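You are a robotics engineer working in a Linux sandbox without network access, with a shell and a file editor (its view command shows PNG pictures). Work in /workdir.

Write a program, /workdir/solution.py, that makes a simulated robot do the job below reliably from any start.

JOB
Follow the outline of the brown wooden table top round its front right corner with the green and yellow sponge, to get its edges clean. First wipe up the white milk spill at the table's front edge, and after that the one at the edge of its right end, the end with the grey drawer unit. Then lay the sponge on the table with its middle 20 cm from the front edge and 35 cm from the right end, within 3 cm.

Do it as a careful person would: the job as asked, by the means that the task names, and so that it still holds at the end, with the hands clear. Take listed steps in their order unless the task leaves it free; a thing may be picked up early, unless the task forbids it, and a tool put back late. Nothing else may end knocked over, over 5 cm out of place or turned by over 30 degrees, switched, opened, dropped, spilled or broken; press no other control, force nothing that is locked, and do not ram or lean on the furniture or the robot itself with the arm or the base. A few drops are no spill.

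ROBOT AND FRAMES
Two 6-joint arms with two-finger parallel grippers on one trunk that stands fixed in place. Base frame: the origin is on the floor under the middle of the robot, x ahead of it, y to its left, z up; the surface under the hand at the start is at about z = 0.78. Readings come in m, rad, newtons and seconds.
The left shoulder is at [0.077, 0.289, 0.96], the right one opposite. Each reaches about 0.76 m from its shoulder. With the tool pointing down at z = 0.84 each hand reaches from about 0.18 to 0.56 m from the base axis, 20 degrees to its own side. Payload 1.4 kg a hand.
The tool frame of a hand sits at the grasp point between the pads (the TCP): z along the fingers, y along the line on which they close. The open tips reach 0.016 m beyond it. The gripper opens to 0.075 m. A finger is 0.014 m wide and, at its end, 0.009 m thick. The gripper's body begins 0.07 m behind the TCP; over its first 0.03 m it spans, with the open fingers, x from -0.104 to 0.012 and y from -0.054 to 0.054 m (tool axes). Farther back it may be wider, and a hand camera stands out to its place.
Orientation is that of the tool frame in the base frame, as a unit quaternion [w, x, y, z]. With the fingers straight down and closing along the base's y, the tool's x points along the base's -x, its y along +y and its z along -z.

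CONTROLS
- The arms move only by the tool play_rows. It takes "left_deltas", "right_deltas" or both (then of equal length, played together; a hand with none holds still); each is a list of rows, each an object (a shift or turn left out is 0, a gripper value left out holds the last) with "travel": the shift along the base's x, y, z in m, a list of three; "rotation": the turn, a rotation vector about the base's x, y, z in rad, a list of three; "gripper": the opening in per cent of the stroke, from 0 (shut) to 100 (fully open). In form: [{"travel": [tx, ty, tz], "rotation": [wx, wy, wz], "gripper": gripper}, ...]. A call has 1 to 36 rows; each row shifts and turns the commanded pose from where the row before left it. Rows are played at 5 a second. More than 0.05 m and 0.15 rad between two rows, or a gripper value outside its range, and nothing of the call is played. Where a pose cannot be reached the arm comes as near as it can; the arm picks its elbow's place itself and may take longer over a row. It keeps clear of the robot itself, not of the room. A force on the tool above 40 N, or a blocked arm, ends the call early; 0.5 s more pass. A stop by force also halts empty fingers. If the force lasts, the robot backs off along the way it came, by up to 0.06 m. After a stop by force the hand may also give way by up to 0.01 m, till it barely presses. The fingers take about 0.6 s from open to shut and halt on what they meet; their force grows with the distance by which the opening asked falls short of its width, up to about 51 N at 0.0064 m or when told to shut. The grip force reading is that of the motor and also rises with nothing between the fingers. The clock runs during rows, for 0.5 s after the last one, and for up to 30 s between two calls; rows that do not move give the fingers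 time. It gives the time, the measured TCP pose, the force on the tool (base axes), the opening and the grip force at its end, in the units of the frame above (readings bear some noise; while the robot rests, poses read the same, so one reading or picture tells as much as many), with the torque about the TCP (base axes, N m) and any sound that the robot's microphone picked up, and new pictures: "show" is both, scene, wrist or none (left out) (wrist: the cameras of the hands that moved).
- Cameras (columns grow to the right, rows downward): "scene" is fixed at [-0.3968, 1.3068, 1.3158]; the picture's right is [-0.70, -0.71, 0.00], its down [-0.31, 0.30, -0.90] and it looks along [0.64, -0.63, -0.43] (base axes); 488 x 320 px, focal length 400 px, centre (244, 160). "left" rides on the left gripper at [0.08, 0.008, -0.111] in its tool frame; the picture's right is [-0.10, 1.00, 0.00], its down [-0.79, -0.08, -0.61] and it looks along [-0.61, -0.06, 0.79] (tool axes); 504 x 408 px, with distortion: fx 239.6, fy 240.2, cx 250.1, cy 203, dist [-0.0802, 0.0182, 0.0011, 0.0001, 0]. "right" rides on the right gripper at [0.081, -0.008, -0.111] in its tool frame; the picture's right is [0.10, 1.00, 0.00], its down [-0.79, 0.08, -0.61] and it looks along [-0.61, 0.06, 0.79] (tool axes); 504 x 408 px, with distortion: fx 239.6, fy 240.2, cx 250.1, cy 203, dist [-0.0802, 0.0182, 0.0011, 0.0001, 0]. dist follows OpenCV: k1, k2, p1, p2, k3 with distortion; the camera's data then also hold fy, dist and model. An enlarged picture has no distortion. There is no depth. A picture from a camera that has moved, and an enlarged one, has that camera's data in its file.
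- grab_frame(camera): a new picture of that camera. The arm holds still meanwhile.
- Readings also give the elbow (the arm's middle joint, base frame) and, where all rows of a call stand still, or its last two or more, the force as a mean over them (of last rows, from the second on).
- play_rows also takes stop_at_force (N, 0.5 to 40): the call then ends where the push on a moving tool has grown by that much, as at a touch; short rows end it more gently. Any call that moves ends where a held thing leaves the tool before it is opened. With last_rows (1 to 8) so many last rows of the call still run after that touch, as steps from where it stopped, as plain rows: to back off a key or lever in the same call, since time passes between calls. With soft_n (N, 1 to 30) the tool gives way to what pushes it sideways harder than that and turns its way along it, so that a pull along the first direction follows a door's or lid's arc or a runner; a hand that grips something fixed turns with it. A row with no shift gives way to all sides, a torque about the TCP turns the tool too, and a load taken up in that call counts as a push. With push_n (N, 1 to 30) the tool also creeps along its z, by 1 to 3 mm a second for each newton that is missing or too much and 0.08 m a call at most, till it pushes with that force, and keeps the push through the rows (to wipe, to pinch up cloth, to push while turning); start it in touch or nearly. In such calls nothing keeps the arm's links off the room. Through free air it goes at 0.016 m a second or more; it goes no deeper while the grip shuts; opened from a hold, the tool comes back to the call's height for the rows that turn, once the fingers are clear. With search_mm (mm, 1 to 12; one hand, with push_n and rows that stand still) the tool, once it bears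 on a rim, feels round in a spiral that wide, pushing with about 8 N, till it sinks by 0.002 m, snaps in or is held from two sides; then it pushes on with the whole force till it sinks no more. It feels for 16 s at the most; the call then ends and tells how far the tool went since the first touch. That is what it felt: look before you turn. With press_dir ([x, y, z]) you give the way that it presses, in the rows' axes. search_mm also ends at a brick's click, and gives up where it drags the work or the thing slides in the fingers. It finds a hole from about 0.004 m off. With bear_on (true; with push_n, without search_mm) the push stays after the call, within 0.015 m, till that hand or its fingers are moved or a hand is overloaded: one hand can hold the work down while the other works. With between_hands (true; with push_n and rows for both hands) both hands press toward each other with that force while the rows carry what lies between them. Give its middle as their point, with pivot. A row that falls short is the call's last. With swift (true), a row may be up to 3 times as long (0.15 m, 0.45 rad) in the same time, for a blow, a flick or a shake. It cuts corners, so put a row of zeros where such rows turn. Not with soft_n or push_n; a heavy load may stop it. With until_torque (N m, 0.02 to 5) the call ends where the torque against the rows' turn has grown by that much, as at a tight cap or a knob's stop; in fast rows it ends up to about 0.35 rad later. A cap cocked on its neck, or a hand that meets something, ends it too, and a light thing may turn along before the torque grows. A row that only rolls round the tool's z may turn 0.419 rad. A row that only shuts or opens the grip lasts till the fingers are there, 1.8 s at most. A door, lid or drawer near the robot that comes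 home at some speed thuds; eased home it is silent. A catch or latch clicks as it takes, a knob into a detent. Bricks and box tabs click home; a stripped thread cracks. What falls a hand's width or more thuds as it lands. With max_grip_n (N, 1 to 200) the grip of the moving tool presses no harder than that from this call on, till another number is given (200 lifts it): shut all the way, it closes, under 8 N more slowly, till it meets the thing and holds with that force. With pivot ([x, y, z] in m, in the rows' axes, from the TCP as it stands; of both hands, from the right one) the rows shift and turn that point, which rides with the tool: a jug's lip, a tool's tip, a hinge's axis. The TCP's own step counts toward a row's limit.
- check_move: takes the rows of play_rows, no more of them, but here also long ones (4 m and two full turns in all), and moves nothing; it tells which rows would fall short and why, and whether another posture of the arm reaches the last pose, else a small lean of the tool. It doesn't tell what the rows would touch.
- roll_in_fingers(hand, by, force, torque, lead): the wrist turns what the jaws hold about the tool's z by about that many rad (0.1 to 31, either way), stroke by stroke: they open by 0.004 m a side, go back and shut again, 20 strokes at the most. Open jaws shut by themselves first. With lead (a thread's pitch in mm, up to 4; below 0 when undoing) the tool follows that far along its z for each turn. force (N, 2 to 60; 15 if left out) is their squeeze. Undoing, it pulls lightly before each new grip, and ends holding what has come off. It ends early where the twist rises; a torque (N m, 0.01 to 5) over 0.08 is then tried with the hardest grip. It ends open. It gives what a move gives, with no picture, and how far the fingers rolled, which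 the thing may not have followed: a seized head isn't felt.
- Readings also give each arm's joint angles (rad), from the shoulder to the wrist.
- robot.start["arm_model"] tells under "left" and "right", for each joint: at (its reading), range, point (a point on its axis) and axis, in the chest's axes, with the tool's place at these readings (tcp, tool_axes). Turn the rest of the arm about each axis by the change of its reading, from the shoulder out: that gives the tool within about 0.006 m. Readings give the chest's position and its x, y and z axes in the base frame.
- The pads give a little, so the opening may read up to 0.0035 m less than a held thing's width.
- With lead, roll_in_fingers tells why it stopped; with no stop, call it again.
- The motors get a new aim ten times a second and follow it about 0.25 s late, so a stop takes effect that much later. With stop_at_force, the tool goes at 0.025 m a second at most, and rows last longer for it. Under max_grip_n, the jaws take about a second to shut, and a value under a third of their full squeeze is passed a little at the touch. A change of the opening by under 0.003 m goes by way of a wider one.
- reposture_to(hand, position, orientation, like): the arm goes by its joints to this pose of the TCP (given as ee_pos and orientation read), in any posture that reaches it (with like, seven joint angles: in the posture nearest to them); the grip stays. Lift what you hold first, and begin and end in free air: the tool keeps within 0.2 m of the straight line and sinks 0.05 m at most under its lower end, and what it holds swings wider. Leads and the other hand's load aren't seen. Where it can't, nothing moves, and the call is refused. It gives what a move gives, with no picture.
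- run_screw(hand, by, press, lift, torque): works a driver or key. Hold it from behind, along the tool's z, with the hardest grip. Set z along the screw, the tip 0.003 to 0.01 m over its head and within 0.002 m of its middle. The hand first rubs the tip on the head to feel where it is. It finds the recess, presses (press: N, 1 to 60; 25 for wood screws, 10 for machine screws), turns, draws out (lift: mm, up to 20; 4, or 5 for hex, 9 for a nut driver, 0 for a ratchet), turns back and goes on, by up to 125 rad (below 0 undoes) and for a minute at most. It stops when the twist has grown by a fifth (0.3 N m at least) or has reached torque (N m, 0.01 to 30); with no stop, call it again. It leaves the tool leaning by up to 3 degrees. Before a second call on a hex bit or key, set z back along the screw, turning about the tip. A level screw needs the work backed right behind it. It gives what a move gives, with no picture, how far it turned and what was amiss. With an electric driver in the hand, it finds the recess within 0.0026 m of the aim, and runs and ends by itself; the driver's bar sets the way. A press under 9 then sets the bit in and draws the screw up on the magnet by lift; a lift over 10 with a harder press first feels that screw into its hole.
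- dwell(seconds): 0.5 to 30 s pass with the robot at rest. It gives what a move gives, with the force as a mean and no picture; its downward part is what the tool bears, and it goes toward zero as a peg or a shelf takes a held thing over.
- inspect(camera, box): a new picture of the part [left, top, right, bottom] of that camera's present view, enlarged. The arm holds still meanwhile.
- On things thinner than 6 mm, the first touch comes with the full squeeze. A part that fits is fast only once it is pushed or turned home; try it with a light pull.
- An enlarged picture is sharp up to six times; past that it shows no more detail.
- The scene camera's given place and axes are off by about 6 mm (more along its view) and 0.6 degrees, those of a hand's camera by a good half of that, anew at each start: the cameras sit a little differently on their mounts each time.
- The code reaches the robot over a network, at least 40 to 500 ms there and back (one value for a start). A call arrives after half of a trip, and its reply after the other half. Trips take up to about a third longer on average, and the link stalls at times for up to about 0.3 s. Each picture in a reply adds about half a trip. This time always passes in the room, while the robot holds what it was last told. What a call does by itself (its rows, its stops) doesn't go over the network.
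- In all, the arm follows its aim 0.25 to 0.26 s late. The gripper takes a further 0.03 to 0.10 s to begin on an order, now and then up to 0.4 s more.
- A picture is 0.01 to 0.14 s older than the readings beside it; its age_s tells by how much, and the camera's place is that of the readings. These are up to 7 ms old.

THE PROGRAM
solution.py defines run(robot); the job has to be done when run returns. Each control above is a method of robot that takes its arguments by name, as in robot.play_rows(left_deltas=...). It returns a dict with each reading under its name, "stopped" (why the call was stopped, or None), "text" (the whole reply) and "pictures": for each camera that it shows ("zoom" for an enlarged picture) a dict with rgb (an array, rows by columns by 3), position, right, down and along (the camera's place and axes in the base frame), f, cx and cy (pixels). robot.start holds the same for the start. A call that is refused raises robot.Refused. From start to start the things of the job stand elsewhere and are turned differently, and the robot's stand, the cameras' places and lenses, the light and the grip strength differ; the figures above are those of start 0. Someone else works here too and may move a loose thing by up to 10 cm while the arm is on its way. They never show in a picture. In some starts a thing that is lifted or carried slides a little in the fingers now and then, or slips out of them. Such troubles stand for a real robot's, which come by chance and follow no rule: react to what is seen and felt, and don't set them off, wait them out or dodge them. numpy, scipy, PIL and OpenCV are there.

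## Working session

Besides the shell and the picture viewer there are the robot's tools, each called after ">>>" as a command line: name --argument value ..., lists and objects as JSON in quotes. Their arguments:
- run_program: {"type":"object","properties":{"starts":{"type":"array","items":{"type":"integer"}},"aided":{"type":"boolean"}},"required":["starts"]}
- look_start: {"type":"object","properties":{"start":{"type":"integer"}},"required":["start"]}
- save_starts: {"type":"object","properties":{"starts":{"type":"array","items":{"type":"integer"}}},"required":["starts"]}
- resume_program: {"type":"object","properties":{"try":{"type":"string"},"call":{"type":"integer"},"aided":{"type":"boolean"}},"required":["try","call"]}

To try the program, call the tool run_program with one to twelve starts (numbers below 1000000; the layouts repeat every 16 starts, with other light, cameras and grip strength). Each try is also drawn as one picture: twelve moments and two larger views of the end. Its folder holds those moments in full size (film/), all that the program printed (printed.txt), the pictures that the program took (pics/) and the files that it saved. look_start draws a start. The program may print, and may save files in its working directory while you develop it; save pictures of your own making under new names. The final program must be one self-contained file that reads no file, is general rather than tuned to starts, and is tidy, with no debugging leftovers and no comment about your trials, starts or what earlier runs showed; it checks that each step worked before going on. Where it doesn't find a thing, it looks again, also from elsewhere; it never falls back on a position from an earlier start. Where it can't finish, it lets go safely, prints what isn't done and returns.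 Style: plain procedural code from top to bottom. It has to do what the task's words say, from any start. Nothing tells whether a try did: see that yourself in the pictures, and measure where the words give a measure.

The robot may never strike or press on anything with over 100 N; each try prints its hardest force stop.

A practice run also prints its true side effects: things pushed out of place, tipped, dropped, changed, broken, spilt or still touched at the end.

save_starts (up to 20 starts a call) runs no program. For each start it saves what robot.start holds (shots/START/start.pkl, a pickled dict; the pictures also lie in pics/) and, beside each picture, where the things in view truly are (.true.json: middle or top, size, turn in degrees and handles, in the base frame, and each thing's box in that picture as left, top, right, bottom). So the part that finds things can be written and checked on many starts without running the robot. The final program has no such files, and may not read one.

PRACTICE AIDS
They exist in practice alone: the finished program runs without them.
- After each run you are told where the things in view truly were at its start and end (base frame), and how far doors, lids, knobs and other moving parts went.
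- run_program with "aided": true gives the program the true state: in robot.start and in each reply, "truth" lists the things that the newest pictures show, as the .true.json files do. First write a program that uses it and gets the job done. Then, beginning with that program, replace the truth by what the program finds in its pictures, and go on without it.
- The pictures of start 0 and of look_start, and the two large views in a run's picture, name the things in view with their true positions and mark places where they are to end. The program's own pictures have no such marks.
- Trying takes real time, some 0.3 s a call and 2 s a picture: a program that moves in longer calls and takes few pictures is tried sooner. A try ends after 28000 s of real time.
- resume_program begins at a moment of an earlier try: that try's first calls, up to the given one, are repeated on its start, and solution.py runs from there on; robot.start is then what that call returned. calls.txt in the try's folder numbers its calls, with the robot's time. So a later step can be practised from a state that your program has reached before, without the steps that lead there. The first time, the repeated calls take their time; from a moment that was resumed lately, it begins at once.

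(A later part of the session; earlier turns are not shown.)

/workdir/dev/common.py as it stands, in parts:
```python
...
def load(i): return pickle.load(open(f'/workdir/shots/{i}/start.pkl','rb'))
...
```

View /workdir/runs/009_start0/film.png

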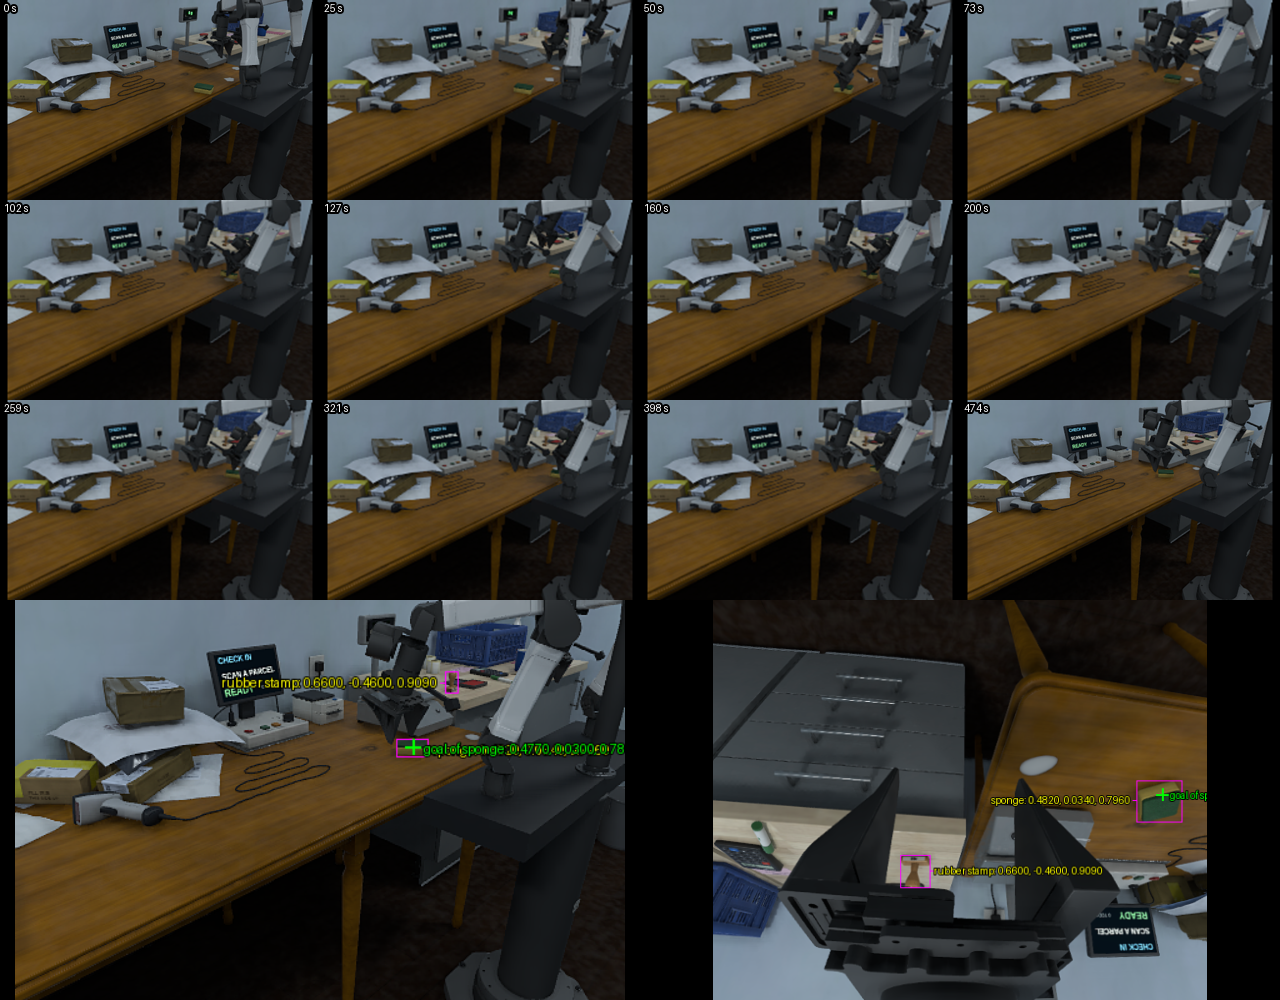

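```bash
cd /workdir/dev && cat > tr.py <<'E'
import sys,re
a=int(sys.argv[2]) if len(sys.argv)>2 else 0; b=int(sys.argv[3]) if len(sys.argv)>3 else 9999
for l in open(f'/workdir/runs/{sys.argv[1]}/trace.txt'):
    m=re.match(r'\s*(VIEW )?(\d+)',l)
    if m and not a<=int(m.group(2))<=b: continue
    l=re.sub(r'right hand out of reach, approached as far as the arm can:|left hand out of reach, approached as far as the arm can:','OOR',l)
    l=l.replace(', ',',').replace('>move','').replace('0.','.').rstrip()
    print(l[:230])
E
python - <<'E'
import pickle,numpy as np
s,L=pickle.load(open('/workdir/runs/009_start0/log.pkl','rb'))
for k in (61,62,64):
    who,name,kw,r=L[k-1]
    print(k,who,{a:b for a,b in kw.items() if 'deltas' not in a})
    print(np.cumsum([x['travel'] for x in kw['right_deltas']],axis=0).round(3)[::2].tolist())
    print(r['text'][:1500])
E
python tr.py 009_start5 40 130
```

```text
61 wipe_edges>carry>move {}
[[0.0, 0.0, -0.006], [0.0, 0.0, -0.019]]
time_s: 96.0
left_ee_pos: [0.2453, 0.4157, 0.9779]
left_orientation: [0.15, -0.019, 0.988, -0.011]
left_contact_force: [-1.7, -1.8, -2.2]
left_moment: [0.01, -0.04, 0.04]
left_gripper_width: 0.0744
left_grip_force: 0.0
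left_joint angles: [-0.593, -0.288, 0.0, 2.066, 1.121, 1.391, -0.532]
left_elbow: [0.0163, 0.2704, 1.2148]
right_ee_pos: [0.3355, -0.103, 0.8167]
right_orientation: [0.269, 0.01, 0.963, 0.022]
right_contact_force: [0.9, -0.5, 3.2]
right_moment: [-0.07, 0.08, 0.04]
right_gripper_width: 0.0369
right_grip_force: 9.3
right_joint angles: [0.696, 0.216, 0.0, 2.334, 0.134, 1.88, 0.644]
right_elbow: [0.1184, -0.2526, 1.2177]
right joints allow a turn about the tool's z of: [1.396, -2.793]
chest position: [0.0001, 0.0, 0.9599]
chest axes: [[1.0, 0.0, 0.0], [0.0, 1.0, 0.0], [0.0, 0.0, 1.0]]
62 wipe_edges>scrub>stroke>move {'push_n': 5, 'press_dir': [0, 0, -1]}
[[0.0, 0.0, 0.0], [-0.0, 0.024, 0.0], [-0.001, 0.049, 0.0], [-0.001, 0.073, 0.001], [-0.002, 0.097, 0.001], [-0.002, 0.122, 0.001], [-0.002, 0.146, 0.001], [-0.002, 0.122, 0.001], [-0.002, 0.097, 0.001], [-0.001, 0.073, 0.001], [-0.001, 0.049, 0.0], [-0.0, 0.024, 0.0], [0.0, 0.0, 0.0]]
time_s: 101.8
left_ee_pos: [0.2455, 0.4158, 0.9781]
left_orientation: [0.15, -0.019, 0.988, -0.011]
left_contact_force: [-1.0, -1.1, -1.2]
left_moment: [0.05, -0.02, 0.03]
left_gripper_width: 0.0744
left_grip_force: 0.1
left_joint angles: [-0.593, -0.288, 0.0, 2.065, 1.122, 1.391, -0.532]
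left_elbow: [0.0163, 0.2704, 1.2148]
right_ee_pos: [0.3569, -0.0431, 0.8087]
right_orientation: [0.314, 0.018, 0.939, 0.136]
right_contact_force: [-0.8, 9.6, 5.6]
right_moment: [-0.02, 0.12, -0.08]
right_gripper_width: 0.0319
right_grip_force: 10.0
right_joint angles: [0.737, 0.323, 0.0, 2.346, -0.195, 1.791, 0.696]
right_elbow: [0.1371, -0.229, 1.2103]
right joints allow a turn about the tool's z of: [1.396, -2.793]
chest position: [0.0, 0.0001, 0.9599]
chest axes: [[1.0, 0.0, 0.0001], [0.0, 1.0, -0.0002], [-0.0001, 0.0002, 1.0]]
64 wipe_edges>scrub>stroke>move {'push_n': 5, 'press_dir': [0, 0, -1]}
[[-0.007, -0.0, -0.002], [-0.024, 0.0, -0.0], [-0.025, 0.025, -0.0], [-0.025, 0.049, 0.0], [-0.025, 0.074, 0.0], [-0.026, 0.098, 0.001], [-0.026, 0.122, 0.001], [-0.027, 0.146, 0.001], [-0.026, 0.122, 0.001], [-0.026, 0.098, 0.001], [-0.025, 0.074, 0.0], [-0.025, 0.049, 0.0], [-0.025, 0.025, -0.0], [-0.024, 0.0, -0.0]]
time_s: 109.1
left_ee_pos: [0.2455, 0.4158, 0.9784]
left_orientation: [0.15, -0.019, 0.988, -0.011]
left_contact_force: [-1.6, -1.7, -2.1]
left_moment: [0.02, -0.01, 0.06]
left_gripper_width: 0.0744
left_grip_force: 0.1
left_joint angles: [-0.593, -0.288, 0.0, 2.065, 1.122, 1.391, -0.532]
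left_elbow: [0.0163, 0.2704, 1.2148]
right_ee_pos: [0.353, -0.0571, 0.8072]
right_orientation: [0.337, 0.031, 0.935, 0.109]
right_contact_force: [3.4, 4.8, 3.5]
right_moment: [0.1, 0.04, 0.05]
right_gripper_width: 0.0296
right_grip_force: 13.7
right_joint angles: [0.752, 0.297, 0.0, 2.4, -0.222, 1.876, 0.712]
right_elbow: [0.1309, -0.2321, 1.2131]
right hand out of reach, approached as far as the arm can: row 3 (row 3: the arm would meet the robot's body; short by 0.004 m and 0.0 rad)
right joints allow a turn about the tool's z of: [1.396, -2.967]
chest position: [0.0001, 0.0001, 0.9599]
chest axes: [[1.0, 0.0, 0.0], [0.0, 1.0, -0.0001], [0.0, 0.0001, 1.0]]
40 6.0 fetch>release_here>let_go>set_fingers l 2 err [0,-1,3] p [.4154,-.0573,.8031] F [-2.0,1.3,1.7] w .0749 .1
41 62.3 fetch>release_here>let_go l 8 err [1,1,-11] p [.377,-.056,.8826] F [5.6,-6.7,-.8] w .0749 .1
42 63.2 fetch>release_here>let_go>settle l 1 err [-2,3,-4] p [.374,-.0545,.8889] F [2.7,-4.4,-1.8] w .0749 .0
   VIEW 44 left .5s table [.3231,-.2737,.7808,-.0209] sp sure ([.414,-.0735,-.022],[.0867,.2021]) true [.415,-.068,.796] .812
45 69.5 fetch>pick_up>go_to_rest l 18 err [-2,-2,3] p [.2355,.4152,.9709] F [-1.5,-2.2,-2.8] w .0749 .1
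46 7.7 fetch>pick_up>set_fingers r 2 err [1,0,-1] p [.2552,-.3959,.9707] F [-1.2,1.1,-1.1] w .0748 .1
47 74.0 fetch>pick_up r 13 err [-1,-3,-2] p [.3748,-.0638,.8801] F [-4.3,-5.8,-.2] w .0748 .2
   VIEW 49 right .4s table [.3238,-.2733,.781,-.0195] sp sure ([.4141,-.0734,-.0166],[.0863,.2016]) true [.415,-.068,.796] .812
50 77.4 fetch>pick_up r 4 err [-3,-1,0] p [.407,-.0623,.8486] F [-3.6,-3.9,.1] w .0748 .1
51 78.3 fetch>pick_up>settle r 1 err [1,0,1] p [.4111,-.0616,.8491] F [-1.9,-1.5,1.2] w .0748 .1
   VIEW 53 right .4s table [.323,-.2738,.7809,-.0207] sp sure ([.4136,-.0743,-.0163],[.0865,.2014]) true [.415,-.068,.796] .812
54 82.0 fetch>pick_up r 5 err [4,3,5] p [.4149,-.0586,.8137] F [-1.5,.1,2.2] w .0748 .1
55 82.9 fetch>pick_up>settle r 1 err [0,1,1] p [.4111,-.061,.8088] F [.7,1.6,1.6] w .0748 .0
   VIEW 57 right .5s table [.322,-.2748,.7807,-.0216] sp sure ([.411,-.0749,-.0187],[.0847,.2017]) true [.415,-.068,.796] .812
58 89.5 fetch>pick_up>set_fingers r 2 err [1,0,-1] p [.4114,-.0612,.807] F [-2.8,-1.8,1.3] w .0373 9.2
59 91.1 wipe_edges>carry>rise r 2 err [-5,-4,-13] p [.4062,-.0655,.8198] F [-1.8,-.4,-3.7] w .0353 9.0
60 92.0 wipe_edges>carry>rise>settle r 1 err [0,1,1] p [.4115,-.0599,.8339] F [5.3,4.7,-2.2] w .0353 9.7
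61 93.1 wipe_edges>carry r 2 err [2,1,2] p [.3837,-.0556,.8343] F [4.7,3.7,-1.4] w .0353 9.0
62 94.6 wipe_edges>carry r 4 err [5,4,11] p [.3869,-.0529,.8186] F [.0,.2,2.3] w .0353 9.3
63 10.4 wipe_edges>scrub>stroke r 25 err [28,62,-1] p [.4102,.0049,.8067] F [1.2,8.4,5.2] w .0328 9.6
64 106.3 wipe_edges>scrub>stroke r 25 err [14,59,-1] p [.4116,.0017,.8062] F [.0,8.1,5.5] w .0304 11.1
65 112.5 wipe_edges>scrub>stroke r 27 err [10,68,-1] p [.392,.0113,.8065] F [-.1,7.1,7.2] w .0303 1.3
66 118.2 wipe_edges>scrub>stroke r 25 err [-5,60,-1] p [.3931,.0031,.8062] F [.5,7.9,6.9] w .0304 11.0
67 124.1 wipe_edges>scrub>stroke r 25 err [5,66,-1] p [.387,.0098,.8066] F [-.7,8.7,7.3] w .0303 1.9
68 129.8 wipe_edges>scrub>stroke r 25 err [-6,59,-1] p [.3918,.0023,.8065] F [.0,6.7,5.9] w .0304 11.6
69 131.8 wipe_edges>stroke r 6 err [15,63,-2] p [.3981,-.0544,.8051] F [.0,7.6,8.1] w .0303 1.3
70 134.5 wipe_edges>is_clean>milk_left>look_from l 10 err [-4,1,7] p [.3616,.1786,.9271] F [-6.5,3.0,-2.8] w .0749 .1
   VIEW 72 left .2s table [.3219,-.2747,.7806,-.0222] sp None ([.411,-.0749,-.0187],[.0846,.2017]) true [.406,-.053,.798] .821
73 137.2 wipe_edges>is_clean>milk_left>look_from l 2 err [-3,-1,8] p [.4027,.2057,.9277] F [-6.7,1.8,-.8] w .0749 .1
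   VIEW 75 left .2s table [.3219,-.2745,.7806,-.0228] sp None ([.411,-.0749,-.0187],[.0846,.2016]) true [.406,-.053,.798] .821
76 14.4 wipe_edges>is_clean>milk_left>look_from l 4 err [0,-2,5] p [.3477,.1382,.9251] F [3.5,-2.3,.7] w .0749 .0
   VIEW 78 left .2s table [.3219,-.2745,.7805,-.0233] sp None ([.411,-.0749,-.0187],[.0845,.2017]) true [.406,-.054,.798] .821
79 144.9 wipe_edges>go_to_rest l 11 err [-4,0,4] p [.233,.419,.9715] F [-1.5,-3.0,-2.9] w .0749 .1
80 147.3 release_here r 8 err [-4,8,-4] p [.394,-.0481,.8049] F [-1.9,-7.0,25.4] w .0309 15.1
81 148.6 release_here>let_go>set_fingers r 2 err [-6,24,3] p [.3925,-.0315,.8118] F [-13.7,-5.1,23.7] w .0745 .1
82 15.9 release_here>let_go r 8 err [-27,4,-49] p [.3248,-.0182,.8533] F [2.4,1.9,-2.1] w .0746 .1 ["OOR row 8 (row 8: the arm would meet the robot's body; short by .004 m and .0 rad)"]
   VIEW 84 right .4s table [.3208,-.2746,.7795,-.0253] sp rough ([.4024,-.0354,3.0312],[.0755,.2413]) true [.398,-.033,.796] .812
85 153.6 fetch>search_sponge>look_from>rise r 1 err [-3,-4,-5] p [.3218,-.0219,.8611] F [1.6,.4,-2.6] w .0746 .0
86 157.7 fetch>search_sponge>look_from r 17 err [-1,-1,0] p [.3264,-.0835,.9456] F [-5.1,-2.5,-1.3] w .0746 .0
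   VIEW 88 right .3s table [.3206,-.2758,.7791,-.0246] sp sure ([.3978,-.0415,-.1224],[.0714,.2361]) true [.398,-.033,.796] .812
89 16.6 fetch>pick_up>set_fingers r 2 err [-1,-1,0] p [.3266,-.0834,.9458] F [-2.8,-1.1,-1.1] w .0746 .0
90 163.0 fetch>pick_up r 8 err [-1,-2,1] p [.3584,-.0248,.8831] F [-3.6,-4.8,-.9] w .0746 .0
   VIEW 92 right .4s table [.3209,-.2757,.779,-.0243] sp sure ([.3959,-.0405,-.1175],[.0693,.237]) true [.398,-.033,.796] .812
93 166.3 fetch>pick_up r 4 err [-5,-3,3] p [.3878,-.0284,.8507] F [-3.2,-3.1,.6] w .0746 .0
94 167.2 fetch>pick_up>settle r 1 err [0,1,0] p [.3933,-.0243,.8476] F [-4.0,-2.3,.5] w .0746 .1
   VIEW 96 right .4s table [.321,-.2755,.779,-.0241] sp sure ([.3975,-.0416,3.0177],[.0708,.2357]) true [.398,-.033,.796] .812
97 17.8 fetch>pick_up r 5 err [6,4,4] p [.4009,-.0218,.8119] F [-1.2,-.2,1.6] w .0746 .1
98 171.7 fetch>pick_up>settle r 1 err [-1,-2,-4] p [.3937,-.028,.8037] F [.3,1.7,1.2] w .0746 .0
99 172.6 fetch>pick_up>settle r 1 err [-2,-2,-4] p [.3932,-.0285,.8036] F [-2.3,-.3,-.6] w .0746 .2
100 173.5 fetch>pick_up>settle r 1 err [-2,-3,-4] p [.3928,-.0288,.8039] F [-.9,-.5,-1.2] w .0746 .2
   VIEW 102 right .4s table [.3204,-.2768,.7781,-.025] sp sure ([.3932,-.0425,-.1165],[.0669,.236]) true [.398,-.033,.796] .812
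103 179.3 fetch>pick_up>set_fingers r 2 err [0,-1,-2] p [.3947,-.0276,.806] F [2.8,3.6,-.6] w .0394 9.7
104 181.0 wipe_edges>carry>rise r 2 err [-2,0,-7] p [.3922,-.0283,.8259] F [-1.4,-2.9,-3.0] w .0471 9.2
105 182.2 wipe_edges>carry r 2 err [-1,2,-3] p [.3817,-.0547,.8292] F [-.8,-.1,-1.0] w .0384 9.4
106 183.7 wipe_edges>carry r 4 err [2,2,5] p [.3846,-.0542,.8125] F [.0,-.3,1.8] w .0384 9.5
107 189.6 wipe_edges>scrub>stroke r 25 err [20,61,0] p [.4027,.0042,.8069] F [-.5,8.8,6.5] w .0314 9.8
108 195.3 wipe_edges>scrub>stroke r 25 err [7,54,-1] p [.4047,-.0024,.8062] F [3.0,8.0,4.6] w .0294 12.7
109 201.4 wipe_edges>scrub>stroke r 26 err [11,63,-1] p [.3932,.0069,.8063] F [-.4,8.4,6.4] w .029 1.8
110 207.2 wipe_edges>scrub>stroke r 25 err [-4,58,-1] p [.3942,.0013,.8061] F [.3,9.0,6.4] w .0293 11.8
111 213.2 wipe_edges>scrub>stroke r 26 err [7,60,-1] p [.3892,.0036,.8061] F [-.1,8.0,5.8] w .0293 11.2
112 219.0 wipe_edges>scrub>stroke r 25 err [-6,54,-2] p [.392,-.003,.8059] F [.3,8.3,6.8] w .0293 12.4
113 22.9 wipe_edges>stroke r 6 err [14,61,-2] p [.3966,-.0566,.8053] F [.4,9.0,6.5] w .0291 11.0
114 223.6 wipe_edges>is_clean>milk_left>look_from l 10 err [-4,1,7] p [.3622,.1786,.9263] F [-3.8,2.3,-1.2] w .0749 .0
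   VIEW 116 left .1s table [.3204,-.2768,.7781,-.0253] sp None ([.3932,-.0425,-.1165],[.0669,.2361]) true [.403,-.056,.798] .822
117 227.9 wipe_edges>go_to_rest l 10 err [-3,0,5] p [.2339,.4198,.9747] F [-2.4,-3.5,-4.7] w .0749 .0
118 234.5 wipe_edges>stroke r 29 err [-2,68,0] p [.3802,.0114,.8069] F [-.4,9.8,5.9] w .029 11.1
119 239.1 wipe_edges>follow_outline>stroke r 19 err [19,70,-2] p [.3938,-.0997,.8051] F [-1.0,1.7,8.0] w .0289 9.7
120 241.2 wipe_edges>follow_outline>stroke r 7 err [3,67,-3] p [.3935,-.1542,.8042] F [-7.6,1.8,14.5] w .0289 9.4
121 246.8 wipe_edges>scrub>stroke r 24 err [9,-6,-7] p [.3872,-.2192,.8002] F [6.3,-.1,3.2] w .0301 15.1
122 252.5 wipe_edges>scrub>stroke r 25 err [7,2,-7] p [.3844,-.1894,.8005] F [5.1,-1.2,5.0] w .0301 14.9
123 258.3 wipe_edges>scrub>stroke r 24 err [11,2,-7] p [.3886,-.1678,.8002] F [5.5,-.1,6.4] w .0301 14.8
124 264.3 wipe_edges>scrub>stroke r 26 err [9,-4,-6] p [.3869,-.2179,.8007] F [6.7,-.6,5.3] w .0301 14.3
125 27.1 wipe_edges>scrub>stroke r 25 err [6,2,-7] p [.3843,-.1899,.8005] F [6.2,-.5,5.4] w .0301 14.6
126 275.7 wipe_edges>scrub>stroke r 24 err [8,2,-7] p [.3859,-.1676,.8005] F [6.1,-1.2,4.4] w .0301 15.2
127 281.7 wipe_edges>scrub>stroke r 26 err [9,-4,-6] p [.3868,-.2179,.8006] F [5.2,-1.0,4.6] w .0301 14.5
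128 287.5 wipe_edges>scrub>stroke r 25 err [13,2,-7] p [.3906,-.1893,.8] F [4.9,-1.0,5.1] w .0301 15.0
129 293.1 wipe_edges>scrub>stroke r 24 err [8,1,-7] p [.3862,-.1683,.8004] F [5.3,-.7,5.2] w .0301 14.6
130 294.6 wipe_edges>is_clean>milk_left>look_from>rise r 4 err [-41,-12,-39] p [.3439,-.1804,.8264] F [5.1,1.8,-3.0] w .0297 13.7
END table [.3205,-.2772,.778,-.024] {'front': [.0654,.2973],'end': [.1491,.0737]}
END left [1.2,.2,-.1,-3.5,-1.1,-1.8] [4.0,-4.4,-.4,-2.5,-1.5,1.7]
END right [-.7,.4,.7,1.0,.9,-7.2] [-3.9,2.4,2.7,-2.2,1.7,1.8]
```

View /workdir/runs/009_start5/film.png

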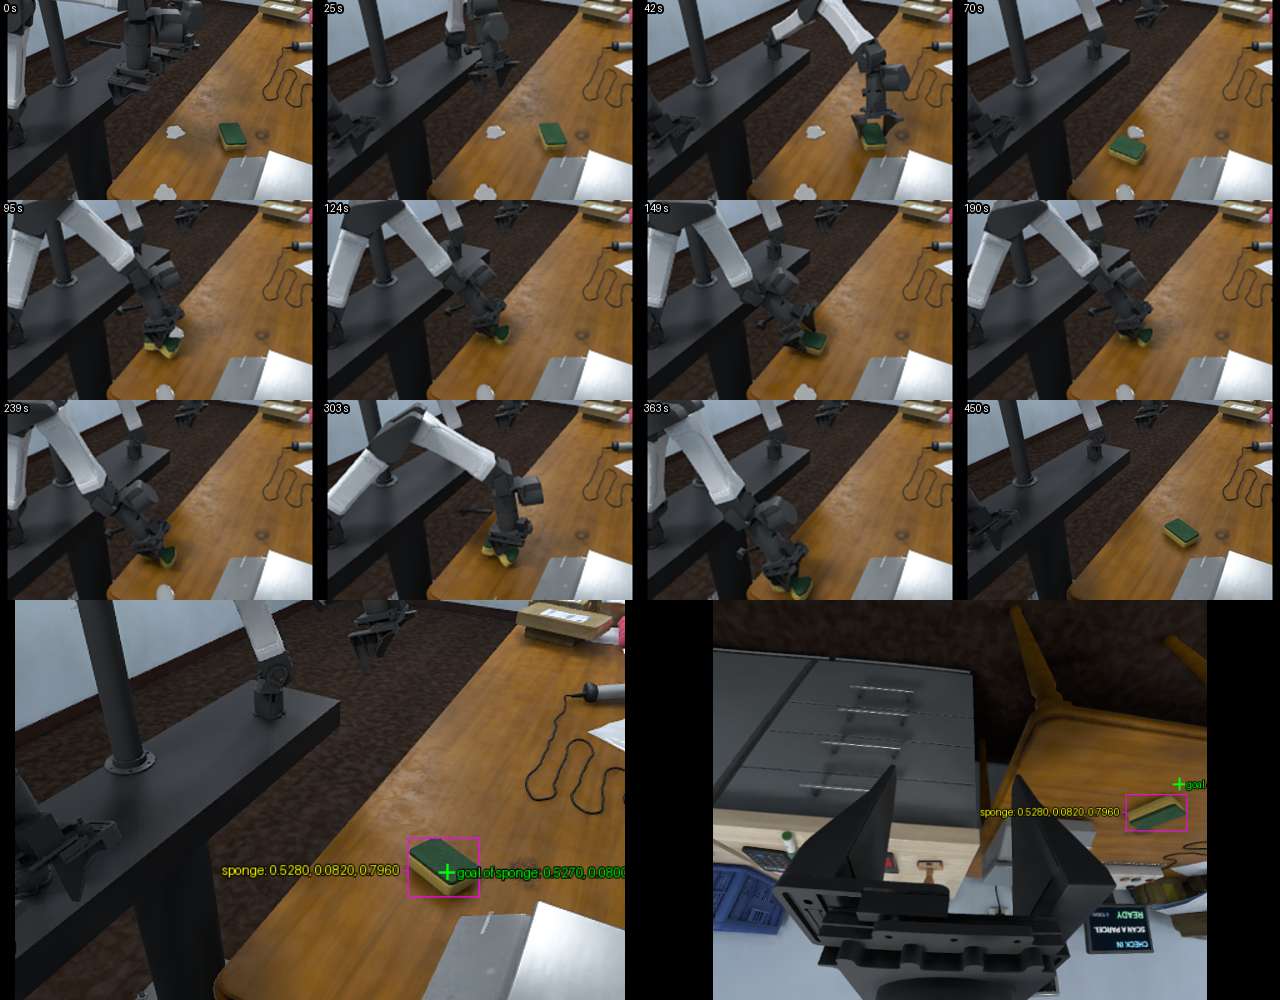

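```bash
cd /workdir && cat runs/008_start0/solution.py | tail -60; cut -c1-220 runs/008_start0/printed.txt | head -60
```

```text
import pickle
import numpy as np
from scipy.spatial.transform import Rotation as Rot
DOWN=np.diag([-1.,1,-1])
LOG=[]
S={}
def ori(yaw,tilt=0,roll=0):
    return Rot.from_euler('ZYX',[yaw,-tilt,roll],degrees=True).as_matrix()@DOWN
def note(tag,r):
    LOG.append((tag,r)); S['r']=r
    if r.get('stopped'): print('STOP',tag,r['stopped'])
    return r
def pose(h):
    r=S['r'];w,x,y,z=r[h+'_orientation']
    return np.array(r[h+'_ee_pos']),Rot.from_quat([x,y,z,w]).as_matrix()
def step(robot,h,d,w=(0,0,0),v=0.035,tag='step',grip=None,**kw):
    d=np.array(d,float);w=np.array(w,float)
    n=int(max(1,np.ceil(np.linalg.norm(d)/v),np.ceil(np.linalg.norm(w)/0.12)))
    rows=[{'travel':(d/n).tolist(),'rotation':(w/n).tolist()} for i in range(n)]
    if grip is not None: rows[0]['gripper']=grip
    return note(tag,robot.play_rows(**{h+'_deltas':rows},**kw))
def go(robot,h,P,R,tag='go',**kw):
    p,r=pose(h)
    res=step(robot,h,np.array(P)-p,Rot.from_matrix(R@r.T).as_rotvec(),tag=tag,**kw)
    p,r=pose(h)
    print(tag,h,'t',res['time_s'],'err mm',((p-P)*1000).round(1),'deg',np.degrees(Rot.from_matrix(r@R.T).as_rotvec()).round(1),'F',res[h+'_contact_force'])
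    return res
def save(): pickle.dump(LOG,open('log.pkl','wb'))
def rep(tag,r,h='left'):
    t={a['name']:a for a in r.get('truth',[])}
    print(tag,'t',r['time_s'],r[h+'_ee_pos'],'F',r[h+'_contact_force'],'w',r[h+'_gripper_width'],r[h+'_grip_force'],t.get('sponge',{}).get('centre'),t.get('sponge',{}).get('top_z'),[l[:60] for l in r['text'].split('\n') if not l.startswith(('left_','right_','chest','time_s','left joints','right joints'))])
def run(robot):
    note('start',robot.start)
    t={a['name']:a for a in robot.start['truth']}
    c=np.array(t['table front strip']['top'][:2])-[0.13,0.87]
    sp=np.array(t['sponge']['centre'])
    go(robot,'right',[0.25,-0.4,1.0],ori(0))
    R=ori(21,20)
    go(robot,'left',[sp[0],sp[1],0.87],R)
    go(robot,'left',[sp[0],sp[1],0.84],R)
    go(robot,'left',[sp[0],sp[1],0.802],R,v=0.01)
    rep('close',step(robot,'left',[0,0,0],grip=0,max_grip_n=15))
    rep('lift',step(robot,'left',[0,0,0.05]))
    R=ori(0,20)
    s1=c+[0.065,0.30]
    for k in range(6):
        go(robot,'left',[s1[0],s1[1]+0.11,0.89],R,tag='look',show='wrist')
        go(robot,'left',[s1[0]-0.01,s1[1]+0.08,0.82],R)
        rep('press',step(robot,'left',[0,0,-0.018],v=0.006))
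        rep('wipe',step(robot,'left',[0,-0.16,0],v=0.012,push_n=5,press_dir=[0,0,-1],show='wrist' if k<2 else 'none'))
        rep('lift',step(robot,'left',[0,0,0.05]))
    go(robot,'left',[s1[0],s1[1]+0.11,0.89],R,tag='look',show='wrist')
    go(robot,'left',[s1[0]+0.05,s1[1]+0.11,0.82],R)
    step(robot,'left',[0,0,-0.018],v=0.006)
    step(robot,'left',[0,0,0],grip=100)
    rep('lift',step(robot,'left',[0,0,0.08],show='wrist'))
    r=robot.check_move(left_deltas=[{'travel':[0,-0.05,0]}]*8)
    print(r)
    save()
go right t 2.2 err mm [ 0.   2.3 -3.4] deg [-0.3 -0.2  0. ] F [-0.3, 0.9, 0.4]
go left t 4.0 err mm [ 1.3 -1.4 -0.6] deg [-0.   0.3  0.2] F [3.1, -1.3, 1.7]
go left t 4.9 err mm [ 2.6 -1.   5.3] deg [-0.2 -0.9 -0.4] F [1.1, -1.9, 3.3]
go left t 6.6 err mm [-1.5  0.8 -2.5] deg [ 0.2 -0.  -0.1] F [-1.0, 0.3, 2.6]
close t 10.3 [0.3382, 0.248, 0.7988] F [1.3, -2.3, 1.8] w 0.0408 8.9 [0.34, 0.248, 0.796] 0.813 []
lift t 11.4 [0.3328, 0.2482, 0.8431] F [-3.8, 1.8, -2.8] w 0.0379 9.1 [0.334, 0.249, 0.838] 0.856 []
look left t 13.1 err mm [1.8 2.  5. ] deg [-0.5 -0.4  0. ] F [-3.4, 3.9, -1.1]
go left t 14.6 err mm [ 1.1 -2.9  5.1] deg [-0.1 -0.2 -0. ] F [0.4, -0.5, 1.8]
press t 15.9 [0.3336, 0.0569, 0.8067] F [0.6, 0.9, 2.3] w 0.0367 9.3 [0.336, 0.056, 0.8] 0.818 []
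wipe t 19.4 [0.3415, -0.0872, 0.8014] F [-5.8, 10.8, 5.5] w 0.0322 12.3 [0.346, -0.086, 0.796] 0.814 []
lift t 20.6 [0.3326, -0.0944, 0.8243] F [0.5, 0.4, -4.4] w 0.0319 12.0 [0.335, -0.095, 0.813] 0.831 []
look left t 22.6 err mm [ 0.1 -8.9 11.1] deg [-1.5 -0.3  0.7] F [4.2, -5.5, 0.6]
go left t 24.1 err mm [ 3.  -0.1  7.3] deg [-0.9 -0.4 -0.4] F [-0.3, -1.0, 2.7]
press t 25.4 [0.3335, 0.0604, 0.8083] F [0.8, -0.2, 2.8] w 0.0319 11.4 [0.336, 0.06, 0.801] 0.82 []
wipe t 28.9 [0.3417, -0.0845, 0.8004] F [-4.2, 12.0, 6.8] w 0.0322 12.3 [0.346, -0.083, 0.796] 0.813 []
lift t 30.1 [0.3299, -0.0912, 0.8203] F [0.5, 1.0, -3.9] w 0.0318 12.1 [0.332, -0.092, 0.809] 0.828 []
look left t 32.1 err mm [  4.5 -10.4  10.8] deg [-1.6 -0.7  0.3] F [3.4, -4.0, 0.5]
go left t 33.5 err mm [-1.1  3.3  7.9] deg [-0.9  0.1 -0.3] F [-0.8, 1.2, 1.5]
press t 34.8 [0.3303, 0.0627, 0.8088] F [1.1, 0.3, 1.9] w 0.0318 12.1 [0.333, 0.062, 0.802] 0.821 []
wipe t 38.3 [0.3388, -0.0812, 0.8006] F [-3.8, 10.3, 6.8] w 0.0323 12.7 [0.343, -0.08, 0.796] 0.813 []
lift t 39.5 [0.3275, -0.0881, 0.8216] F [0.4, 0.5, -3.7] w 0.032 11.7 [0.33, -0.089, 0.811] 0.829 []
look left t 41.4 err mm [ 2.3 -9.5 10.6] deg [-1.5 -0.3  0.3] F [5.1, -4.8, -0.2]
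go left t 42.8 err mm [1.9 1.5 6. ] deg [-0.9 -0.2 -0.3] F [-0.3, 1.0, 2.5]
press t 44.1 [0.3335, 0.0612, 0.8091] F [0.6, 0.3, 1.3] w 0.032 12.0 [0.336, 0.06, 0.802] 0.821 []
wipe t 47.6 [0.3416, -0.0824, 0.8002] F [-4.6, 11.5, 5.3] w 0.0322 12.8 [0.346, -0.08, 0.796] 0.813 []
lift t 48.7 [0.331, -0.0906, 0.8197] F [0.7, 1.0, -4.0] w 0.032 11.8 [0.333, -0.091, 0.809] 0.827 []
look left t 50.6 err mm [ 3.8 -6.2 14.1] deg [-1.5 -0.7  0.4] F [4.3, -4.2, 0.0]
go left t 52.1 err mm [-2.1  0.1  4.9] deg [-0.7  0.1 -0.6] F [0.6, 0.7, 2.1]
press t 53.4 [0.3291, 0.0596, 0.8069] F [1.2, 1.1, 0.9] w 0.032 11.9 [0.332, 0.059, 0.8] 0.818 []
wipe t 56.9 [0.3373, -0.085, 0.8005] F [-1.7, 8.1, 7.3] w 0.0322 12.8 [0.342, -0.083, 0.796] 0.813 []
lift t 58.0 [0.3294, -0.0918, 0.8213] F [-2.5, 5.1, -2.3] w 0.0323 11.9 [0.332, -0.092, 0.811] 0.829 []
look left t 60.0 err mm [ -1.8 -10.2   9.5] deg [-1.7 -0.4  0.5] F [3.6, -3.9, 0.5]
go left t 61.4 err mm [-0.9  2.3  6.3] deg [-1.  -0.4 -0.3] F [-0.4, 0.3, 3.2]
press t 62.7 [0.3321, 0.0613, 0.8084] F [1.5, -0.6, 1.7] w 0.0323 11.8 [0.335, 0.06, 0.801] 0.82 []
wipe t 66.3 [0.3405, -0.083, 0.8001] F [-3.5, 9.3, 5.5] w 0.0323 13.4 [0.345, -0.081, 0.796] 0.814 []
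lift t 67.4 [0.3301, -0.0913, 0.8224] F [-1.4, 3.5, -2.5] w 0.032 12.6 [0.333, -0.092, 0.812] 0.831 []
look left t 69.3 err mm [ 4.  -9.6  9.9] deg [-1.6 -0.5  0.6] F [0.6, -2.5, -0.6]
go left t 70.7 err mm [-5.8  4.9  2.7] deg [-0.1  0.4 -0.4] F [-5.0, 3.1, 2.3]
lift t 74.5 [0.386, 0.0972, 0.8773] F [-0.4, -0.8, -3.4] w 0.0747 0.0 [0.392, 0.092, 0.796] 0.812 []
{'stopped': None, 'text': "left hand would fall short: row 5, 6, 7, 8 (row 5: the arm can't take that pose from this posture; short by 0.029 m and 0.0 rad; no clear posture reaches the last pose from here)", 'left hand w
```

```bash
cd /workdir/dev && python - <<'E'
import cv2,glob
fs=sorted(glob.glob('/workdir/runs/009_start5/film/*'));print(fs)
ims=[cv2.imread(fs[k]) for k in (4,5,8,10)]
import numpy as np
ims=[cv2.resize(i,None,fx=1.5,fy=1.5,interpolation=cv2.INTER_CUBIC) for i in ims]
cv2.imwrite('a.png',np.vstack([np.hstack(ims[:2]),np.hstack(ims[2:])]))
E
```

```text
['/workdir/runs/009_start5/film/00_0s.png', '/workdir/runs/009_start5/film/01_25s.png', '/workdir/runs/009_start5/film/02_42s.png', '/workdir/runs/009_start5/film/03_70s.png', '/workdir/runs/009_start5/film/04_95s.png', '/workdir/runs/009_start5/film/05_124s.png', '/workdir/runs/009_start5/film/06_149s.png', '/workdir/runs/009_start5/film/07_190s.png', '/workdir/runs/009_start5/film/08_239s.png', '/workdir/runs/009_start5/film/09_303s.png', '/workdir/runs/009_start5/film/10_363s.png', '/workdir/runs/009_start5/film/11_450s.png']
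```

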